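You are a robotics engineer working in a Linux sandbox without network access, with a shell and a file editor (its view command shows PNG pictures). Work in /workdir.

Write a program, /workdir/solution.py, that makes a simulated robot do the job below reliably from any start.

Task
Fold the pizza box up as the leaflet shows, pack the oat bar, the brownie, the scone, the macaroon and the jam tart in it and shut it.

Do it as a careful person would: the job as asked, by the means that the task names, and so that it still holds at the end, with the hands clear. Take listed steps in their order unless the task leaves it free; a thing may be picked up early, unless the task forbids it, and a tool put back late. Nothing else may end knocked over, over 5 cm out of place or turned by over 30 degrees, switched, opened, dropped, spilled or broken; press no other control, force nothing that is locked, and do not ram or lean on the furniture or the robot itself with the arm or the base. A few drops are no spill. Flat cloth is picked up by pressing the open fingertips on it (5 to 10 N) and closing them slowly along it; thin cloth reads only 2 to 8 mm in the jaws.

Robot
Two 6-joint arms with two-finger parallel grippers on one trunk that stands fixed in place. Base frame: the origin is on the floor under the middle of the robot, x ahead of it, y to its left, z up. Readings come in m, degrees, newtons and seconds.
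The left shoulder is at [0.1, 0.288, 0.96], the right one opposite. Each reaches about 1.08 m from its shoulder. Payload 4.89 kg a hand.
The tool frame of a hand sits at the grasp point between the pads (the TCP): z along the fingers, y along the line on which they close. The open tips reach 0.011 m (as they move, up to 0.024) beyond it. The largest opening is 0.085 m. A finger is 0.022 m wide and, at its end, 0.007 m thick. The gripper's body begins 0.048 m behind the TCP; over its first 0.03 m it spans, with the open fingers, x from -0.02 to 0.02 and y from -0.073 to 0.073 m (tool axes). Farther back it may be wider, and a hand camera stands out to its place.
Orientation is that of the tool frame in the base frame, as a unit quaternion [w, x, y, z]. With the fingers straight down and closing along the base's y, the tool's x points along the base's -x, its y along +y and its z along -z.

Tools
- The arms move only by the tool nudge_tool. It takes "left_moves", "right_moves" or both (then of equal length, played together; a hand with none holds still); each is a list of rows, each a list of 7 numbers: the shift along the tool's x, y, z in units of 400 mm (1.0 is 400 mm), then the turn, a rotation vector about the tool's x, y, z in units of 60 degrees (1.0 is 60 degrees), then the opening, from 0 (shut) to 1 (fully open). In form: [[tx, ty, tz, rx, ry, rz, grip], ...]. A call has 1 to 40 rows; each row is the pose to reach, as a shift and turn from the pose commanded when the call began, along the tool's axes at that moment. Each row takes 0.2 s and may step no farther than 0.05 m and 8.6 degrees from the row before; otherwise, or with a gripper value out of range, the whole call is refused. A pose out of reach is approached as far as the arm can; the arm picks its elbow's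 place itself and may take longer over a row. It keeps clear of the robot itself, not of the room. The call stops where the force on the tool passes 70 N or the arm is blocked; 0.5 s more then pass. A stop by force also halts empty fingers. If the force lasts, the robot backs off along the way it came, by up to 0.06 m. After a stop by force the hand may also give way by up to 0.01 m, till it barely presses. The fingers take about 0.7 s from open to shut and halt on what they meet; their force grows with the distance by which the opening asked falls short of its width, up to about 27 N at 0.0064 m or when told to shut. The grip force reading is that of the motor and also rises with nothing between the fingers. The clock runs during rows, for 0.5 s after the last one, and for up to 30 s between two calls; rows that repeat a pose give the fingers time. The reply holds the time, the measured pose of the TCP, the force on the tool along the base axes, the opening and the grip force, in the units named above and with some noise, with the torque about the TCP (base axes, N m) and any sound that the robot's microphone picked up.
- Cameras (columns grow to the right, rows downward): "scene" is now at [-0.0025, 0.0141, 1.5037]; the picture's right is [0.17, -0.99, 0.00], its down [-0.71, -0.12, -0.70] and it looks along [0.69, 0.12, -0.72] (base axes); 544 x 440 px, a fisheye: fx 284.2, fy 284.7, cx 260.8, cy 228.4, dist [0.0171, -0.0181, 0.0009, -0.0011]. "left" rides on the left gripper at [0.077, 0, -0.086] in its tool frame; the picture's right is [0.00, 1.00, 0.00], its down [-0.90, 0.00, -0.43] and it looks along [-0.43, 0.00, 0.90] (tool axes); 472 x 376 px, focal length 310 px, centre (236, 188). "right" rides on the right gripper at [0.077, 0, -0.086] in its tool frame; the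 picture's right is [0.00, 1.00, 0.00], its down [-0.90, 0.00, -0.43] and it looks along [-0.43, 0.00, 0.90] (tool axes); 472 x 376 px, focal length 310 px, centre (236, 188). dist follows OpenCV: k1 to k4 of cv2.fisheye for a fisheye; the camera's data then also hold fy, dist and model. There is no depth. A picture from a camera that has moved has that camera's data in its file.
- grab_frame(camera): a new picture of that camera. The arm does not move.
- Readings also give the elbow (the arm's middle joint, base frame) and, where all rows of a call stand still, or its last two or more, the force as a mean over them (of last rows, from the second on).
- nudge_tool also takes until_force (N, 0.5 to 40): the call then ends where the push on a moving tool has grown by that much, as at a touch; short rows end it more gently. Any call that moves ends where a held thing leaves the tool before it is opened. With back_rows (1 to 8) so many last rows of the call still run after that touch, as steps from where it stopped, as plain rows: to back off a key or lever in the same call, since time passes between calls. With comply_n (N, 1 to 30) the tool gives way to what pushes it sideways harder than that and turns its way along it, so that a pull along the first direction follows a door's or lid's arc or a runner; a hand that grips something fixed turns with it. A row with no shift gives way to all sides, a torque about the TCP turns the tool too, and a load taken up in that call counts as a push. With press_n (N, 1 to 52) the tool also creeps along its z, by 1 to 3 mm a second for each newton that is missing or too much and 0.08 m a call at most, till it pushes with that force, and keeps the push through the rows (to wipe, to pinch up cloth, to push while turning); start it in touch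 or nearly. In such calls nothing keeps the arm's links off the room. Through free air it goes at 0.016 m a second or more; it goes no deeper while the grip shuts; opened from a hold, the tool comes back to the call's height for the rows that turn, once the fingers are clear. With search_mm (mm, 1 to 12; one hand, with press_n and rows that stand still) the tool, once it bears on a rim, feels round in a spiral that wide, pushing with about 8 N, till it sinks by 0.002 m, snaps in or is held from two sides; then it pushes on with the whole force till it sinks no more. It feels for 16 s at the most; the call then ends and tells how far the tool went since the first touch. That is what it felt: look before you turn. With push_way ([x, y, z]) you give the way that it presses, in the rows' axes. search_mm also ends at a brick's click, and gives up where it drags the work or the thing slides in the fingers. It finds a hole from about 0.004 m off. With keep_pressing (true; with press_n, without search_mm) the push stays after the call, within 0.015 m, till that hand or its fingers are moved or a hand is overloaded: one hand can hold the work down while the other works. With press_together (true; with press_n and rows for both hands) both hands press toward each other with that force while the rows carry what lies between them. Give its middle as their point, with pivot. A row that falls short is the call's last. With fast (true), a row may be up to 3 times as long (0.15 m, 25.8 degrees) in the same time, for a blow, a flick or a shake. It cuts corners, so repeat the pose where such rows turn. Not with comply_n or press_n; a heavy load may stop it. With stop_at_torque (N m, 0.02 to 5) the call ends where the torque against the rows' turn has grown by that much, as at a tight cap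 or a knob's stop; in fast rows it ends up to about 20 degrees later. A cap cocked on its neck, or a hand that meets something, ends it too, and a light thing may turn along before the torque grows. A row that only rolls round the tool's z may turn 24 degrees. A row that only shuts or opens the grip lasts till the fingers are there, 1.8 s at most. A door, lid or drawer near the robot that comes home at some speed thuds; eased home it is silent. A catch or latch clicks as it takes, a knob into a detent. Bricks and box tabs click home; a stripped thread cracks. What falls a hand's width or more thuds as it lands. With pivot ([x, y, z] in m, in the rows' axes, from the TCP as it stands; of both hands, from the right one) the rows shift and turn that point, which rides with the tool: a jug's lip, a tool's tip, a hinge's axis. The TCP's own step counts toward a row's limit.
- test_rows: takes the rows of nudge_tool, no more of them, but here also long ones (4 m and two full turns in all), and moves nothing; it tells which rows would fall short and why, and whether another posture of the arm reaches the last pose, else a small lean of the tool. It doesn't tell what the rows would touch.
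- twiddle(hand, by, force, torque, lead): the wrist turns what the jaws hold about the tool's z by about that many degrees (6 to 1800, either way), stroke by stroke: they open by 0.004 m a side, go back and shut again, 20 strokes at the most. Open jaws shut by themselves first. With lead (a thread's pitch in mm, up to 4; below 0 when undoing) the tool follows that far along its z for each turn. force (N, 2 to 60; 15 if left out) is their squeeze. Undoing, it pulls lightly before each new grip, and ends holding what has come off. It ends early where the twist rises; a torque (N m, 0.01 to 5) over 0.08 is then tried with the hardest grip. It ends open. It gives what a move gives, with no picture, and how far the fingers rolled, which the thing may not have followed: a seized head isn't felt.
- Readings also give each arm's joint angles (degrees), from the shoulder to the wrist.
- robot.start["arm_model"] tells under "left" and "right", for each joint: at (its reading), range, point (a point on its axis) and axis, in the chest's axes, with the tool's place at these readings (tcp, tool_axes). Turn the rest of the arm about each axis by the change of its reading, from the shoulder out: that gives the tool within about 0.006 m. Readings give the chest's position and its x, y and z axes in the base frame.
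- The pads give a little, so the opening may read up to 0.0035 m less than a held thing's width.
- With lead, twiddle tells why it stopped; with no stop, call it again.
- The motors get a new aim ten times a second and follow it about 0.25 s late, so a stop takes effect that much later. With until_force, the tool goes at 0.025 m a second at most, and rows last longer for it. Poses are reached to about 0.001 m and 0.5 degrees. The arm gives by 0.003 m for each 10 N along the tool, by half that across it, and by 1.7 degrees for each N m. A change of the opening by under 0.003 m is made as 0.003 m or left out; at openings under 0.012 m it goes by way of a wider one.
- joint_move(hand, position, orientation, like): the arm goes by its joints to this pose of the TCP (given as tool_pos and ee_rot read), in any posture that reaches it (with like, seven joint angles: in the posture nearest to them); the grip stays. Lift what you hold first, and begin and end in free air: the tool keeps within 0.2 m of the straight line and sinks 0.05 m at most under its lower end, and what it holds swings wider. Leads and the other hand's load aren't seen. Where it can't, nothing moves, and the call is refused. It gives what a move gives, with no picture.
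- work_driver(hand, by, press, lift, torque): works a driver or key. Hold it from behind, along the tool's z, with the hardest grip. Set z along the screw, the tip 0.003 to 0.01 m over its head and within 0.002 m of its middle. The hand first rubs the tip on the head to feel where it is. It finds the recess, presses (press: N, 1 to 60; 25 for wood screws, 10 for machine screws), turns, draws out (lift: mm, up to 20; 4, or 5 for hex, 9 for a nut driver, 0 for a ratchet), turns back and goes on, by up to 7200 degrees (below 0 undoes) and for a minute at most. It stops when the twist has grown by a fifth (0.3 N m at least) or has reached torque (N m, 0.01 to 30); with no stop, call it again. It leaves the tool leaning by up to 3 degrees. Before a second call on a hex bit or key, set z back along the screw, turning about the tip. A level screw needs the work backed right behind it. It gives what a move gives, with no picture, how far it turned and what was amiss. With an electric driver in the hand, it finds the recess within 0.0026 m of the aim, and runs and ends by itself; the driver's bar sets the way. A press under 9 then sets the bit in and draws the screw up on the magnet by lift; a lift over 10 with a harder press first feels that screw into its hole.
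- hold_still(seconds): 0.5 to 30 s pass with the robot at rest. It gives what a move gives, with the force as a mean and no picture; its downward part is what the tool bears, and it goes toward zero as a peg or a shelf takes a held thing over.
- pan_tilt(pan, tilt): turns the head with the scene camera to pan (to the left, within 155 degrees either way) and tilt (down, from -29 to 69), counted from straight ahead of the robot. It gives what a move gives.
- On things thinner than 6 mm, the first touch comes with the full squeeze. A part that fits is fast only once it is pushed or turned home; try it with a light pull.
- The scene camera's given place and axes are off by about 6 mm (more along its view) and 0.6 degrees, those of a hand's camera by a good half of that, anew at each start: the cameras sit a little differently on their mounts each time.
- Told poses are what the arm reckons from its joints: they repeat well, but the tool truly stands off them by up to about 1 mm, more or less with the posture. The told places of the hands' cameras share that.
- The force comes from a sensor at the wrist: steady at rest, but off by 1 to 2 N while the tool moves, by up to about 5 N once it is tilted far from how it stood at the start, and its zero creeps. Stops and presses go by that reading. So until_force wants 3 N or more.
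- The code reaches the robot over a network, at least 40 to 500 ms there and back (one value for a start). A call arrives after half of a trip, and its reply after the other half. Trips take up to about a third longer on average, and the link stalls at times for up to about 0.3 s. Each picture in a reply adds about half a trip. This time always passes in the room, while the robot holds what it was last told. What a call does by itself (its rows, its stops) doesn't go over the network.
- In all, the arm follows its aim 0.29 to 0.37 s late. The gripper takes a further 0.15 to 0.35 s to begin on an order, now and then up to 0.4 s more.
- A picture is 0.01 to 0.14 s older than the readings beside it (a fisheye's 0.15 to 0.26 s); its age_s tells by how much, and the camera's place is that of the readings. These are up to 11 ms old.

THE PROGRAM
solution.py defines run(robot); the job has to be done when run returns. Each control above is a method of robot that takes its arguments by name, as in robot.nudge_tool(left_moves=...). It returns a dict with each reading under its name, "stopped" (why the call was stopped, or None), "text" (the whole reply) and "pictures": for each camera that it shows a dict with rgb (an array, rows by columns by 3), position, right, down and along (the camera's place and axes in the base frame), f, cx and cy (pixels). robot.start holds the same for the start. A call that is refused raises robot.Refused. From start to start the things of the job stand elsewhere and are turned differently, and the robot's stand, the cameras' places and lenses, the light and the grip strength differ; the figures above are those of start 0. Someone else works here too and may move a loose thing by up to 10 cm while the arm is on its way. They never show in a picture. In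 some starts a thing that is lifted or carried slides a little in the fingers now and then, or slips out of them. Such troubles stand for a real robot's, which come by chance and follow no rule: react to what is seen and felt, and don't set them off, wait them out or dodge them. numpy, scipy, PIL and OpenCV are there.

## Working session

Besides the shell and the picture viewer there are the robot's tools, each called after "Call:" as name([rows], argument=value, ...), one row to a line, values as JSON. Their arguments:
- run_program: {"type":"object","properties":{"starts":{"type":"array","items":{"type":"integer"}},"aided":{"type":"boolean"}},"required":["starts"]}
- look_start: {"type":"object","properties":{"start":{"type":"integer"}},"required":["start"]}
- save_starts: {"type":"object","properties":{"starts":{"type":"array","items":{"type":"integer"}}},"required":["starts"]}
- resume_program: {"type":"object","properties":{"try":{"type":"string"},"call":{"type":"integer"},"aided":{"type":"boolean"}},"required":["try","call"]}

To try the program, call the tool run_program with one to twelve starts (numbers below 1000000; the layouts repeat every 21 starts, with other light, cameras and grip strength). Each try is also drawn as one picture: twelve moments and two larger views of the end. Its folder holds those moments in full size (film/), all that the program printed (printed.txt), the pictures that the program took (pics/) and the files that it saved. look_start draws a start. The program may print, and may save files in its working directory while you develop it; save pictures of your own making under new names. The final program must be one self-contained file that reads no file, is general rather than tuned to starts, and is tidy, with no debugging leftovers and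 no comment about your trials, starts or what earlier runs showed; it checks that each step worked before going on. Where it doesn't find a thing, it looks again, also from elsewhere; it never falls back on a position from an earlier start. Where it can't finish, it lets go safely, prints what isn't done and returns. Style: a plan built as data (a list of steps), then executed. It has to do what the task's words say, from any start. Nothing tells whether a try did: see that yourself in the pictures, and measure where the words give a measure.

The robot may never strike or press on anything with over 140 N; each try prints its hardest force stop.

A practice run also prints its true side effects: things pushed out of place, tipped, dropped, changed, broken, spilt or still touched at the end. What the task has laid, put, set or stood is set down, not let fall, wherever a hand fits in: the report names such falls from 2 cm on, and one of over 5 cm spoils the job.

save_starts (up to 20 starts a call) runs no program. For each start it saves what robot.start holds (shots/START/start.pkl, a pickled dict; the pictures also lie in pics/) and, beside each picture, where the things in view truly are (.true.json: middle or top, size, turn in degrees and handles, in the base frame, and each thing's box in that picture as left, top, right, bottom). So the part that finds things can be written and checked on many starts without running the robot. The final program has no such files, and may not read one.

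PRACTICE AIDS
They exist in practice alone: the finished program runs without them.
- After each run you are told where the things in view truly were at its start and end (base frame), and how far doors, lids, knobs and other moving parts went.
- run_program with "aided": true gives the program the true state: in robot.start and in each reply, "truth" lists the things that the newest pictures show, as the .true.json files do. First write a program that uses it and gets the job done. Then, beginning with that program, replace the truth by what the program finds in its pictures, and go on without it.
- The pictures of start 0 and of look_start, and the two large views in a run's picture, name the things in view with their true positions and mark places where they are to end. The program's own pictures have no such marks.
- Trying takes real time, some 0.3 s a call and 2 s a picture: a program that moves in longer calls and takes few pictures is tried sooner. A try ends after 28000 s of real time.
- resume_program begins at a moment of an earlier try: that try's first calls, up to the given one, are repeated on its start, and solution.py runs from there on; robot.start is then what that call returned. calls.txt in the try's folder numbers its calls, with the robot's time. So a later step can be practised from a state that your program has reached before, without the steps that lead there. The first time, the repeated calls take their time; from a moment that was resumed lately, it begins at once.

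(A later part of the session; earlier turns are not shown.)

```bash
cd /workdir && cat src/f_pack.py src/g_plan.py src/dev.py
```

```text
# ---------------------------------------------------------------- packing

class Kind(NamedTuple):
    size: tuple      # length, width, height
    turns: int       # it looks the same every so many degrees
    top: tuple       # the outline that shows from above: its height and size as shares, and how domed it is
    looks: tuple     # within that outline: ranges of hue, colourfulness and brightness, and the least grain
    sure: float      # the least score at which it counts as seen
    slot: tuple      # its place on the box's base
    heading: int     # how its length is turned there, so that the fingers have room beside it
    squeeze: float   # by how much the fingers shut on it: enough to hold it, too little to dent it


PASTRIES = {
    "oat bar": Kind((0.066, 0.036, 0.02), 180, (0.9, 0.97, 0), ((39, 56), (0.26, 0.48), (0.33, 1.05), 0.015), 0.42,
                    (0.0, -0.056), 0, 0.0031),
    "brownie": Kind((0.046, 0.046, 0.024), 90, (0.9, 0.925, 0), ((-25, 16), (0.018, 0.08), (0.13, 0.75), 0.018), 0.3,
                    (0.002, -0.006), 90, 0.0052),
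    "scone": Kind((0.05, 0.05, 0.025), 30, (0.67, 0.99, 0.3), ((32, 44), (0.21, 0.39), (0.34, 0.95), 0.018), 0.46,
                  (-0.053, 0.003), 0, 0.0062),
    "macaroon": Kind((0.044, 0.044, 0.026), 30, (0.42, 0.98, 0.9), ((49, 85), (0.15, 0.31), (0.45, 1.1), 0.045), 0.28,
                     (0.055, 0.003), 0, 0.0031),
    "jam tart": Kind((0.049, 0.049, 0.02), 30, (0.9, 0.775, 0), ((-25, 3), (0.08, 0.45), (0.12, 1.15), 0.0), 0.3,
                     (0.0, 0.051), 90, 0.0062),
}
SHADOW = 0.6     # how much of the light is left close under the hand
BOARD = 0.01
WOOD = ((18, 30), (0.08, 0.19), (0.2, 0.6), 0.0)


class Pastry(NamedTuple):
    foot: np.ndarray
    yaw: float


def pastry_block(name, pastry):
    length, width, height = PASTRIES[name].size
    centre = pastry.foot + height / 2 * Z
    if PASTRIES[name].turns < 90:
        return Block(centre, np.eye(3), np.zeros(3), width / 2)
    return Block(centre, turn(Z, pastry.yaw), np.array([length, width, height]) / 2)


def likeness(view, looks, light=1.0):
    """For each pixel, from 0 to 1: how well its looks keep within these ranges."""
    hue, colourful, bright, grain = looks
    low, high = np.float32([hue, *np.log(np.array([colourful, bright]) * (light, 1)), (grain * light, 1)]).T
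    beyond = (view.looks - np.clip(view.looks, low, high)) / np.float32([4, 0.16, 0.2, 0.01])
    return 1 / (1 + (beyond ** 2).sum(-1))


def top_outline(kind, pastry, eye):
    """Points all over, just inside and just outside the outline that a pastry shows to an eye, seen from its foot."""
    height, size, domed = kind.top
    rays = np.array([swing(X, Y, bearing)[0] for bearing in range(3, 360, 6)])
    halves = np.array(kind.size) * size / 2 + np.array([-0.0018, 0.0018])[:, None, None]
    inside, outside = rays / np.linalg.norm(rays / halves, np.inf if kind.turns >= 90 else 2, axis=2, keepdims=True)
    rings = np.array([inside * np.resize([0.25, 0.45, 0.65, 0.8], (len(rays), 1)), inside, outside])
    facing = cv2.Rodrigues(domed * cross(Z, unit(eye - pastry.foot)))[0]
    return rings @ (facing @ turn(Z, pastry.yaw)).T + height * kind.size[2] * Z


def fit_pastry(view, kind, alike, foot):
    """The place near a guess where a pastry's outline lies on edges with its looks inside, and how well it does."""
    best = (-1.0, Pastry(foot, 0.0))
    for pitch, reach, yaws in ((0.002, 0.01, np.arange(0, kind.turns, 6)), (0.0005, 0.002, np.arange(-4, 5))):
        guess, best = best[1], (-1.0, None)
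        feet = grid(guess.foot, X, (reach, reach), pitch).reshape(-1, 3)
        for yaw in guess.yaw + (yaws if kind.turns >= 90 else np.zeros(1)):
            rings = top_outline(kind, Pastry(foot, yaw), view.place)
            core, inside, outside = (view.pixels(feet[:, None] + ring) for ring in rings)
            change = view.at(inside, view.shades) - view.at(outside, view.shades)
            step = np.linalg.norm(uniform_filter1d(change, 5, axis=1, mode="wrap"), axis=-1)
            support = step / np.hypot(step, 1) * np.sqrt(view.at(inside, alike))
            scores = 0.6 * support.mean(1) + 0.4 * uniform_filter1d(support, 12, mode="wrap").min(1)
            scores *= view.at(core, alike).mean(1) ** 0.7
            if scores.max() > best[0]:
                best = (scores.max(), Pastry(feet[scores.argmax()], yaw))
    return best


def rate_pastries(view, table, carton, board):
    """Patches of a view that look like a pastry, each with how well its outline fits; the likeliest first."""
    pitch, top = 0.003, table.corner[2]
    points = grid(table.corner + table.R @ (table.depth / 2, table.length / 2, 0.028), table.inward,
                  (table.depth / 2 + 0.02, table.length / 2), pitch)
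    pixels, seen = view.pixels(points), view.sees(points) & (np.linalg.norm(points - view.place, axis=-1) < 0.42)
    radius = np.linalg.norm(grid(np.zeros(3), X, (0.045, 0.045), pitch), axis=-1)
    core, ring = (mask / mask.sum() for mask in (np.maximum(0.027 - np.maximum(radius, 0.015), 0), abs(radius - 0.04) < 0.006))
    wood = cv2.filter2D(view.at(pixels, likeness(view, WOOD)), -1, ring)
    whole, rated = grown(seen, -6) & (table.local(points)[..., 0] < table.depth - 0.02), []
    for name, kind in PASTRIES.items():
        alike = likeness(view, kind.looks)
        scores = cv2.filter2D(view.at(pixels, alike), -1, core - 0.5 * ring) * whole
        for _ in range(3):
            k = np.unravel_index(scores.argmax(), scores.shape)
            if scores[k] < 0.2:
                break
            on_board = wood[k] > 0.4 or (np.abs((points[k] - board.centre) @ board.R) < board.half)[:2].all()
            floor = top + (CARD if carton.contains(points[k]) else BOARD * on_board)
            ray = points[k] - view.place
            foot = view.place + ray * (floor + 0.8 * kind.size[2] - view.place[2]) / ray[2]
            score, pastry = fit_pastry(view, kind, alike, np.array([*foot[:2], floor]))
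            if shows(view, name, pastry):
                rated.append((score, name, pastry))
            scores[np.linalg.norm(points - points[k], axis=-1) < 0.03] = 0
    return sorted(rated, key=lambda entry: -entry[0])


def shows(view, name, pastry):
    return view.sees(pastry.foot + top_outline(PASTRIES[name], pastry, view.place)[-1]).mean() > 0.9


def spot_pastries(cell, hand):
    """Bring the pastries' places up to date from where a hand is. Returns those that it sees."""
    view, found = cell.view(hand), {}
    for score, name, pastry in rate_pastries(view, cell.table, cell.carton, cell.fixtures["board"]):
        apart = all(np.linalg.norm(pastry.foot - other.foot) > 0.03 for other in found.values())
        if score > PASTRIES[name].sure and apart and name not in found:
            found[name] = pastry
    probe_pastries(cell, found)
    cell.pastries = {name: pastry for name, pastry in cell.pastries.items() if not shows(view, name, pastry)} | found
    return found


def search_from(cell, place):
    """The pastries seen from a fresh viewpoint over a place."""
    for _, option, body in cell.viewpoints(HANDS, np.array([*place[:2], cell.top + 0.02]), 0.3):
        now = cell.rig.aim[option.hand]
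        if np.linalg.norm(now.p - option.poses[0].p) > 0.04 or degrees_between(now.R, option.poses[0].R) > 40:
            cell.make_way(option.hand, body)
            cell.travel(option.hand, option.poses[0])
            return spot_pastries(cell, option.hand)
    return {}


def seek(cell, name):
    """Look for a pastry where it was last, then on the board, in the box and all along the table."""
    table = cell.table
    places = [cell.pastries[name].foot] * 2 if name in cell.pastries else []
    places += [cell.fixtures["board"].centre, cell.carton.centre] * 2
    places += [table.corner + table.R @ (depth, along, 0) for along in np.arange(table.length - 0.18, 0.3, -0.2)
               for depth in (0.12, 0.3)]
    for place in places:
        if name in search_from(cell, place):
            return cell.pastries[name]
    raise Failed(f"the {name} was not found")


def twist(kind, degrees):
    """A turn of a pastry, less what leaves its shape the same."""
    return (degrees + kind.turns / 2) % kind.turns - kind.turns / 2 if kind.turns >= 90 else 0.0


def rim(name, pastry):
    """Points round a pastry at half its height, as balls of no size."""
    kind = PASTRIES[name]
    ring = top_outline(kind._replace(top=(0.5, 1, 0)), pastry, pastry.foot + Z)[1:].mean(0)
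    return np.c_[pastry.foot + ring, np.zeros(len(ring))]


def room_to_walls(carton, points):
    return 0.09 - np.abs((points[:, :3] - carton.at(0, -0.003)) @ np.stack([carton.x, carton.y], 1)).max()


def packed_blocks(cell):
    return [pastry_block(name, Pastry(cell.carton.at(*place), cell.carton.yaw + yaw))
            for name, (place, yaw) in cell.packed.items()]


def free_slots(cell, name):
    """Places in the box that leave a pastry room; the nearest to its own slot first."""
    kind, carton, rated, slots = PASTRIES[name], cell.carton, [], []
    own, blocks = carton.at(*kind.slot, CARD), packed_blocks(cell)
    points = rim(name, Pastry(own, carton.yaw + kind.heading))
    for shift in grid(np.zeros(3), carton.x, (0.12, 0.12), 0.003).reshape(-1, 3):
        moved = points + (*shift, 0)
        room = room_to_walls(carton, moved) - 0.003
        room = room if room < 0 else min(room, block_gap(moved, blocks))
        if room > 0.003:
            rated.append((min(room, 0.006) - 0.3 * np.linalg.norm(shift), own + shift))
    for _, slot in sorted(rated, key=lambda entry: -entry[0]):
        if all(np.linalg.norm(slot - other) > 0.02 for other in slots):
            slots.append(slot)
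    return slots[:5]


def transfer(cell, name, pastry, slot, roll, lean, ease, flip, unwind, detour):
    """The cost and the poses of taking a pastry to a slot: above it, round it, the carry, in the slot, above that.
    On the way the wrist may ease its lean, so that the pastry is set down on one edge first."""
    kind, carton = PASTRIES[name], cell.carton
    lengthwise = roll % kind.turns
    length, width = kind.size[1::-1] if lengthwise else kind.size[:2]
    grip, slot = width / STROKE, slot + length / 2 * math.sin(math.radians(ease)) * Z
    x, y = swing(X, Y, pastry.yaw + roll)
    R = axes(leaning(x, lean), x)
    tips = -R[:, 2] * tip_depth(grip) - 0.006 * math.tan(math.radians(lean)) * x
    offset = tips * [1, 1, 0] + (0.002 + tip_reach(R, -Z, grip)) * Z
    spin = (carton.yaw + kind.heading + 90 - 90 * flip - pastry.yaw - roll + lengthwise + 180) % 360 - 180
    spin -= unwind * 360 * np.sign(spin)
    stops = np.array([pastry.foot, pastry.foot + detour * level(slot - pastry.foot), slot])
    stops[:, 2] = slot[2] + 0.061
    carry = []
    for t in np.linspace(0, 1, 7):
        share = max(1.5 * t - 0.5, 0) if detour else t
        turned = turn(Z, spin * share) @ turn(y, -math.copysign(ease * share, lean))
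        foot = np.array([np.interp(t, (0, 1 / 3 if detour else 0, 1), column) for column in stops.T])
        carry.append(Pose(foot + turned @ offset, turned @ R, grip))
    take = Pose(pastry.foot + offset, R, min(1.0, grip + 0.018 / STROKE))
    put = Pose(slot + turned @ offset, turned @ R, grip + 0.007 / STROKE)
    cost = 0.0002 * abs(lean) + 0.0005 * ease + 0.00001 * abs(spin) + 0.01 * detour + 0.00002 * lengthwise
    return cost, [take.shifted(0.08 * Z), take, *carry, put, put.shifted(0.085 * Z)]


def go_to_pastry(cell, name, slots):
    """Choose a slot and a way of taking the pastry there, and bring that hand over the pastry."""
    kind, pastry = PASTRIES[name], cell.pastries[name]
    loose = [pastry_block(other, found) for other, found in cell.pastries.items() if other != name and other not in cell.packed]
    choices = [range(0, 360, min(kind.turns, 90)), (0, -12, 12, -24, 24, -34, 34, -43, 43), (0, 12, 22), FLIPS, (0, 1), (0, 0.15)]
    for slot in slots:
        with contextlib.suppress(OutOfReach):
            return cell.alone(lambda _, *choice: transfer(cell, name, pastry, *choice), [[slot], *choices],
                              cell.carton.blocks() + packed_blocks(cell) + loose, without=["board"])
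    raise OutOfReach(f"the fingers have no room to take the {name} to a free place")


def lower(rig, hand, pose, **options):
    """Let a hand gently down into a pose. Returns whether it got there, or nearly."""
    rig.move(hand, [pose.shifted(0.034 * Z)], step=0.015, **options)
    rig.move(hand, [pose], step=0.002, until_force=3.5, **options)
    note("down", rig.place(hand) - pose.p, rig.force(hand))
    return rig.place(hand)[2] < pose.p[2] + 0.01


def move_pastry(cell, name, slots):
    """Take a pastry to one of the slots, or back where it was if that goes wrong. Returns the slot."""
    rig, kind, pastry = cell.rig, PASTRIES[name], cell.pastries[name]
    hand, choice, _, _ = go_to_pastry(cell, name, slots)
    view = cell.view(hand)
    score, near = fit_pastry(view, kind, likeness(view, kind.looks, SHADOW), pastry.foot)
    turned = twist(kind, near.yaw - pastry.yaw)
    note("pack", name, hand, choice[1:], round(score, 2), near.foot - pastry.foot, turned)
    if score < 0.9 * kind.sure or np.linalg.norm(near.foot - pastry.foot) > 0.007 or abs(turned) > 10:
        raise Failed(f"the {name} is not where it was")
    pastry = Pastry((pastry.foot + near.foot) / 2, pastry.yaw + turned / 2)
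    above, take, *carry, put, _ = transfer(cell, name, pastry, *choice)[1]
    top_face = view.pixels(pastry.foot + top_outline(kind, pastry, take.p + take.R @ CAMERA_PLACE)[0] + rig.aim[hand].p - take.p)

    def still_held():
        if rig.grip_force(hand) < 0.6:
            view = cell.view(hand)
            seen = view.at(top_face[None], likeness(view, kind.looks, SHADOW)).mean()
            note("held?", seen)
            if seen < 0.35:
                raise Slipped(f"the {name} is not between the fingers")

    def set_down(pose):
        if not lower(rig, hand, pose, check=still_held):
            raise Failed(f"something is in the way of the {name}")
        rig.grip(hand, pose.grip, dwell=2)
        rig.shift(hand, 0.09 * Z, step=0.02)

    rig.move(hand, [above])
    if not lower(rig, hand, take):
        raise Failed(f"the fingers came down on the {name}")
    for short in (0.0062, 0.0031, 0.0):
        rig.grip(hand, carry[0].grip + (short - kind.squeeze) / STROKE, dwell=2)
    rig.trail[hand].clear()
    try:
        for part in (carry[:1], carry[1:]):
            rig.move(hand, part, step=0.02, check=still_held)
            still_held()
        probe(cell, hand)
        cell.glance("scene")
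        set_down(put)
    except Slipped:
        raise
    except Failed:
        rig.move(hand, [pose for pose in reversed(rig.trail[hand]) if pose.p[2] > carry[0].p[2] - 0.005], step=0.02, check=still_held)
        set_down(take)
        raise
    finally:
        rig.trail[hand].clear()
        cell.pastries[name] = Pastry(np.array([*rig.place(hand)[:2], cell.top]), 0.0)
    return choice[0]


def lies_in_box(cell, name, pastry):
    return room_to_walls(cell.carton, rim(name, pastry)) > -0.005


def pack(cell, name):
    """Set a pastry down in a free place in the box. One that comes to lie elsewhere in it is put right once, if it can be."""
    cell.packed.pop(name, None)
    head_view(cell, cell.carton.centre)
    pastry, slots = seek(cell, name), free_slots(cell, name)
    for attempt in range(3):
        inside = lies_in_box(cell, name, pastry)
        if inside and (attempt > 1 or slots and np.linalg.norm(pastry.foot - slots[0]) < 0.007):
            break
        try:
            slots = [move_pastry(cell, name, slots)]
        except OutOfReach:
            if inside:
                break
            raise
        cell.look()
        pastry = seek(cell, name)
    if not lies_in_box(cell, name, pastry):
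        raise Failed(f"the {name} does not come to lie in the box")
    carton = cell.carton
    cell.packed[name] = (np.stack([carton.x, carton.y, Z]) @ (pastry.foot - carton.centre), pastry.yaw - carton.yaw)


def count_pastries(cell):
    """See each pastry in the box, and pack again any that is not."""
    missing = list(PASTRIES)
    for _ in range(3):
        found = search_from(cell, cell.carton.centre) if missing else {}
        missing = [name for name in missing if name not in found or not lies_in_box(cell, name, found[name])]
    for name in missing:
        pack(cell, name)


# ---------------------------------------------------------------- the plan

class Step(NamedTuple):
    says: str
    action: object
    arguments: tuple = ()


AT_EDGE = 0.058     # from the table's edge to the base's middle while the lid has to overhang
BASE = [(0, 0), (0, 0.025), (0, -0.025), (0.02, 0.045), (0.02, -0.045), (-0.02, 0.045), (-0.02, -0.045)]
BASE_BACK = [(0, -0.02), (0, -0.04), (0.025, -0.035), (-0.02, -0.035), (0, 0)]
BASE_FRONT = [(0, 0.02), (0, 0.04), (0.025, 0.035), (-0.02, 0.035), (0, 0)]
LID = [(0, -0.23), (0.02, -0.23), (0, -0.19), (-0.02, -0.2), (0, -0.27)]

PLAN = [
    Step("find the blank", survey),
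    Step("fold the near side up", fold_up, ("near side", (-0.05, 0, 0.05, -0.07), [(0.02, 0.02), (0.04, 0), *BASE], 81, 75)),
    Step("draw the blank to the table's edge", slide, ("near side", AT_EDGE, 0.245, 0.04, 0.39)),
    Step("fold the far side up", fold_up, ("far side", (0.05, 0, -0.05), [(-0.018, -0.02), (-0.018, 0.02), *BASE], 81, 75)),
    Step("fold the far front ear in", fold_ear, ("far front ear", BASE_BACK, 147)),
    Step("fold the near front ear in", fold_ear, ("near front ear", BASE_BACK, 147)),
    Step("fold the near back ear in", fold_ear, ("near back ear", BASE_FRONT, 153)),
    Step("fold the far back ear in", fold_ear, ("far back ear", BASE_FRONT, 153)),
    Step("stand the front wall up", raise_front, (BASE_BACK,)),
    Step("roll the front wall over its ears and lock it", roll_wall, (BASE_BACK,)),
    Step("bring the lid within reach of both hands", slide, ("front wall", AT_EDGE, 0.13, 0.13)),
    Step("fold the back wall up", raise_lid, (BASE_FRONT, 1)),
    Step("lay the lid on the table", lay_lid, (BASE_FRONT,)),
    Step("fold the near wing up", fold_up, ("near wing", (0.012, 0.05, -0.025, -0.05), LID, 90.5, 86.5)),
    Step("fold the far wing up", fold_up, ("far wing", (-0.012, -0.05, 0.025, 0.05), LID, 90.5, 86.5)),
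    Step("fold the flap up", fold_up, ("flap", (0, 0.025), LID, 89, 84)),
    Step("raise the lid", raise_lid, (BASE_FRONT, 9)),
    Step("push the box fully onto the table", slide, ("front wall", 0.11, 0.14, 0.13)),
    *(Step(f"pack the {name}", pack, (name,)) for name in PASTRIES),
    Step("see that all five are in the box", count_pastries),
    Step("shut the lid", shut_lid),
    Step("take the hands away", clear_hands),
]
ATTEMPTS = 5


def withdraw(cell):
    """Take both hands out of whatever they are at, the holding one last."""
    for hand in sorted(HANDS, key=lambda hand: hand == cell.holder) if cell.table else ():
        try:
            if hand == cell.holder:
                cell.let_go()
            cell.rig.back_out(hand, cell.top + CLEAR)
        except Failed as trouble:
            print(f"while backing out, {trouble}")


def carry_out(cell, step):
    for attempt in range(ATTEMPTS):
        cell.doubt = 0.003 * attempt
        try:
            if attempt and step.action is not survey:
                find_again(cell)
            if step.action not in (slide, clear_hands) and adrift(cell, 0.03):
                slide(cell, *cell.berth[0])
            step.action(cell, *step.arguments)
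            return True
        except (Failed, cell.rig.robot.Refused) as trouble:
            print(f"{step.says}: {trouble}")
            if isinstance(trouble, Blocked):
                cell.widen()
            withdraw(cell)
    return False


def run(robot):
    cell = Cell(robot)
    for done, step in enumerate(PLAN):
        if not carry_out(cell, step):
            print("Not done:", "; ".join(rest.says for rest in PLAN[done:]))
            return
    print("The box is folded, packed and shut.")


# ---- development aids
NAMES={n:'pizza box '+n.replace('near wing','right lid wing').replace('far wing','left lid wing').replace('near','right').replace('far','left').replace('flap','lid flap') for n in PANELS if n!='base'}
SHORT={n:''.join(w[0] for w in n.split()) for n in NAMES}; SHORT.update({'far wing':'fwg','near wing':'nwg','flap':'flap','lid':'lid'})
SEEN={}; LOG=[]; TRUTH={}
def note(*a): say('   #',*[np.round(x,4) if isinstance(x,(np.ndarray,float)) else x for x in a])
def say(*a): TRACE.append(' '.join(map(str,a)))
def truth_of(cell,r):
    T={t['name']:t for t in r.get('truth',[])}; TRUTH.update(T)
    ch={SHORT[n]:round(T[k]['now']) for n,k in NAMES.items() if k in T and abs(T[k]['now']-SEEN.get(n,0))>1.5}
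    SEEN.update({n:T[k]['now'] for n,k in NAMES.items() if k in T and SHORT[n] in ch})
    if ch: say('     true',ch)
    return T
def true_pose(T):
    M={'pizza box':('centre',0,0),'pizza box right side':('pivot',-0.0915,0),'pizza box left side':('pivot',0.0915,0),'pizza box front wall':('pivot',0,0.0965),'pizza box back wall':('pivot',0,-0.0965)}
    A=np.array([v[1:] for k,v in M.items() if k in T]); B=np.array([T[k][v[0]][:2] for k,v in M.items() if k in T])
    if len(A)<2: return None
    a,b=A-A.mean(0),B-B.mean(0); psi=math.degrees(math.atan2((a[:,0]*b[:,1]-a[:,1]*b[:,0]).sum(),(a*b).sum()))
    return B.mean(0)-turn(Z,psi)[:2,:2]@A.mean(0),psi
def probe(cell,cam=None):
    if cam: cell.view(cam)
def probe_pastries(cell,found):
    T=getattr(cell,'T',{})
    say('     spot',len(LOG)-1,{n:(((p.foot-[*T[n]['centre'][:2],T[n]['foot_top_z'][0]])*1000).round().tolist() if n in T else '?') for n,p in found.items()},'missed',[n for n in PASTRIES if n in T and n not in found])
def _view(self,camera):
    self.rig.wait(0.6); r=self.rig.robot.grab_frame(camera=camera); self.T=truth_of(self,r)
    v=View(camera,r['pictures'][camera],np.vstack([self.body(h) for h in HANDS]),self.mounts[camera])
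    self.whites[camera].append(v.palest()); v.white=np.median(self.whites[camera],0)
    LOG.append(dict(camera=camera,picture=r['pictures'][camera],arms=v.arms,mount=self.mounts[camera].copy(),truth=self.T,step=STEP[0],t=self.rig.reading.get('t'),
                    carton=self.carton and (self.carton.centre,self.carton.yaw,dict(self.carton.angles)),table=self.table and tuple(self.table),fixtures={k:tuple(b) for k,b in self.fixtures.items()},
                    pastries={k:tuple(b) for k,b in self.pastries.items()},packed=dict(self.packed),aim={h:tuple(p) for h,p in self.rig.aim.items()}))
    return v
Cell.view=_view
def error(cell):
    tp=true_pose(getattr(cell,'T',{}))
    return '' if tp is None else 'err %s %.1f'%(((cell.carton.centre[:2]-tp[0])*1000).round(1),cell.carton.yaw-tp[1])
_fit=Cell.fit
def fit_logged(self,view,watch):
    c=self.carton; ok=_fit(self,view,watch); LOG[-1]['watch']=watch
    say('     look',len(LOG)-1,view.name,'ok' if ok else 'BAD','moved',((self.carton.centre-c.centre)*1000).round(1)[:2],error(self),{SHORT[n]:round(self.carton.angles[n]) for o in watch for n in o} or '')
    return ok
Cell.fit=fit_logged
STEP=['']; SNAPS={}; TRACE=[]; COUNT=[0]; RESUME=None; ONLY=None
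class Proxy:
    def __init__(s,robot): s._r=robot; s.start=dict(robot.start); s.Refused=robot.Refused
    def __getattr__(s,name):
        def call(**k):
            import inspect
            r=getattr(s._r,name)(**k); COUNT[0]+=1
            h=[h for h in HANDS if h+'_moves' in k]; f=lambda v,n=4:np.round(np.array(v,float),n).tolist()
            who='<'.join(x.function for x in inspect.stack(0)[1:6] if x.function not in('move','shift','carry_out','run'))
            line=f"{COUNT[0]} {r.get('t','')} {name if not h else h[0]} {who}"
            if h and name!='test_rows':
                h=h[0]; o={a:b for a,b in k.items() if 'moves' not in a and a!='push_way'}
                line+=f" n{len(k[h+'_moves'])} {o or ''} p{f(r[h+'_tool_pos'])} F{f(r[h+'_force'],1)} w{r[h+'_gripper_width']} g{r[h+'_finger_force']} oF{f(r[OTHER[h]+'_force'],0)} {r['stopped'] or ''} {[l for l in r['text'].splitlines() if l.startswith('heard') or 'short' in l or 'reach' in l] or ''}"
            TRACE.append(line); return r
        return call
def snapshot(cell):
    d={k:v for k,v in cell.__dict__.items() if k not in('rig','T','carton','table','fixtures','pastries')}
    d.update(carton=cell.carton and (cell.carton.centre,cell.carton.yaw,dict(cell.carton.angles)),table=cell.table and tuple(cell.table),fixtures={k:tuple(b) for k,b in cell.fixtures.items()},pastries={k:tuple(b) for k,b in cell.pastries.items()},aim={h:tuple(p) for h,p in cell.rig.aim.items()},offset=cell.rig.offset,call=COUNT[0])
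    import copy; return copy.deepcopy(d)
def restore(cell,d):
    d=dict(d); COUNT[0]=d.pop('call'); aim=d.pop('aim',None); d.pop('step',None)
    cell.rig.offset=d.pop('offset',cell.rig.offset); d['mounts']={k:np.r_[v,0,0][:8] for k,v in d['mounts'].items()}
    if aim: cell.rig.aim={h:Pose(*p) for h,p in aim.items()}
    d.update(carton=Carton(*d['carton']),table=Table(*d['table']),fixtures={k:Block(*b) for k,b in d['fixtures'].items()},pastries={k:Pastry(*b) for k,b in d['pastries'].items()})
    cell.__dict__.update(d)
_carry_out=carry_out
def carry_out(cell,step):
    global RESUME
    if RESUME:
        if step.says!=RESUME['step']: return True
        restore(cell,RESUME); RESUME=None
    if STEP[0] and STEP[0]==ONLY: SNAPS[step.says]=snapshot(cell); raise SystemExit
    SNAPS[step.says]=snapshot(cell); TRACE.append('== '+step.says)
    STEP[0]=step.says; ok=_carry_out(cell,step)
    if step.action is survey and ok:
        say('    #',error(cell),'top %.4f'%cell.top,'table',cell.table.corner[:2].round(3),round(cell.table.length,3),round(cell.table.depth,3),{h[0]:(o[:2]*1000).round(1).tolist() for h,o in cell.rig.offset.items()})
    return ok
_run=run
_print=print
def print(*a): say('!!',*a); _print(*a)
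def run(robot):
    import pickle
    robot=Proxy(robot)
    if RESUME: robot.start['pictures']={h:dict(rgb=np.zeros((376,472,3),np.uint8),**RESUME['lens'][h]) for h in HANDS}
    lens={h:{k:v for k,v in robot.start['pictures'][h].items() if k!='rgb'} for h in HANDS}
    try: _run(robot)
    except SystemExit: pass
    finally:
        with open('log.pkl','wb') as f: pickle.dump(LOG,f)
        with open('snaps.pkl','wb') as f: pickle.dump({k:{**v,'lens':lens} for k,v in SNAPS.items()},f)
        with open('trace.txt','w') as f: f.write('\n'.join(TRACE)+'\n')
```

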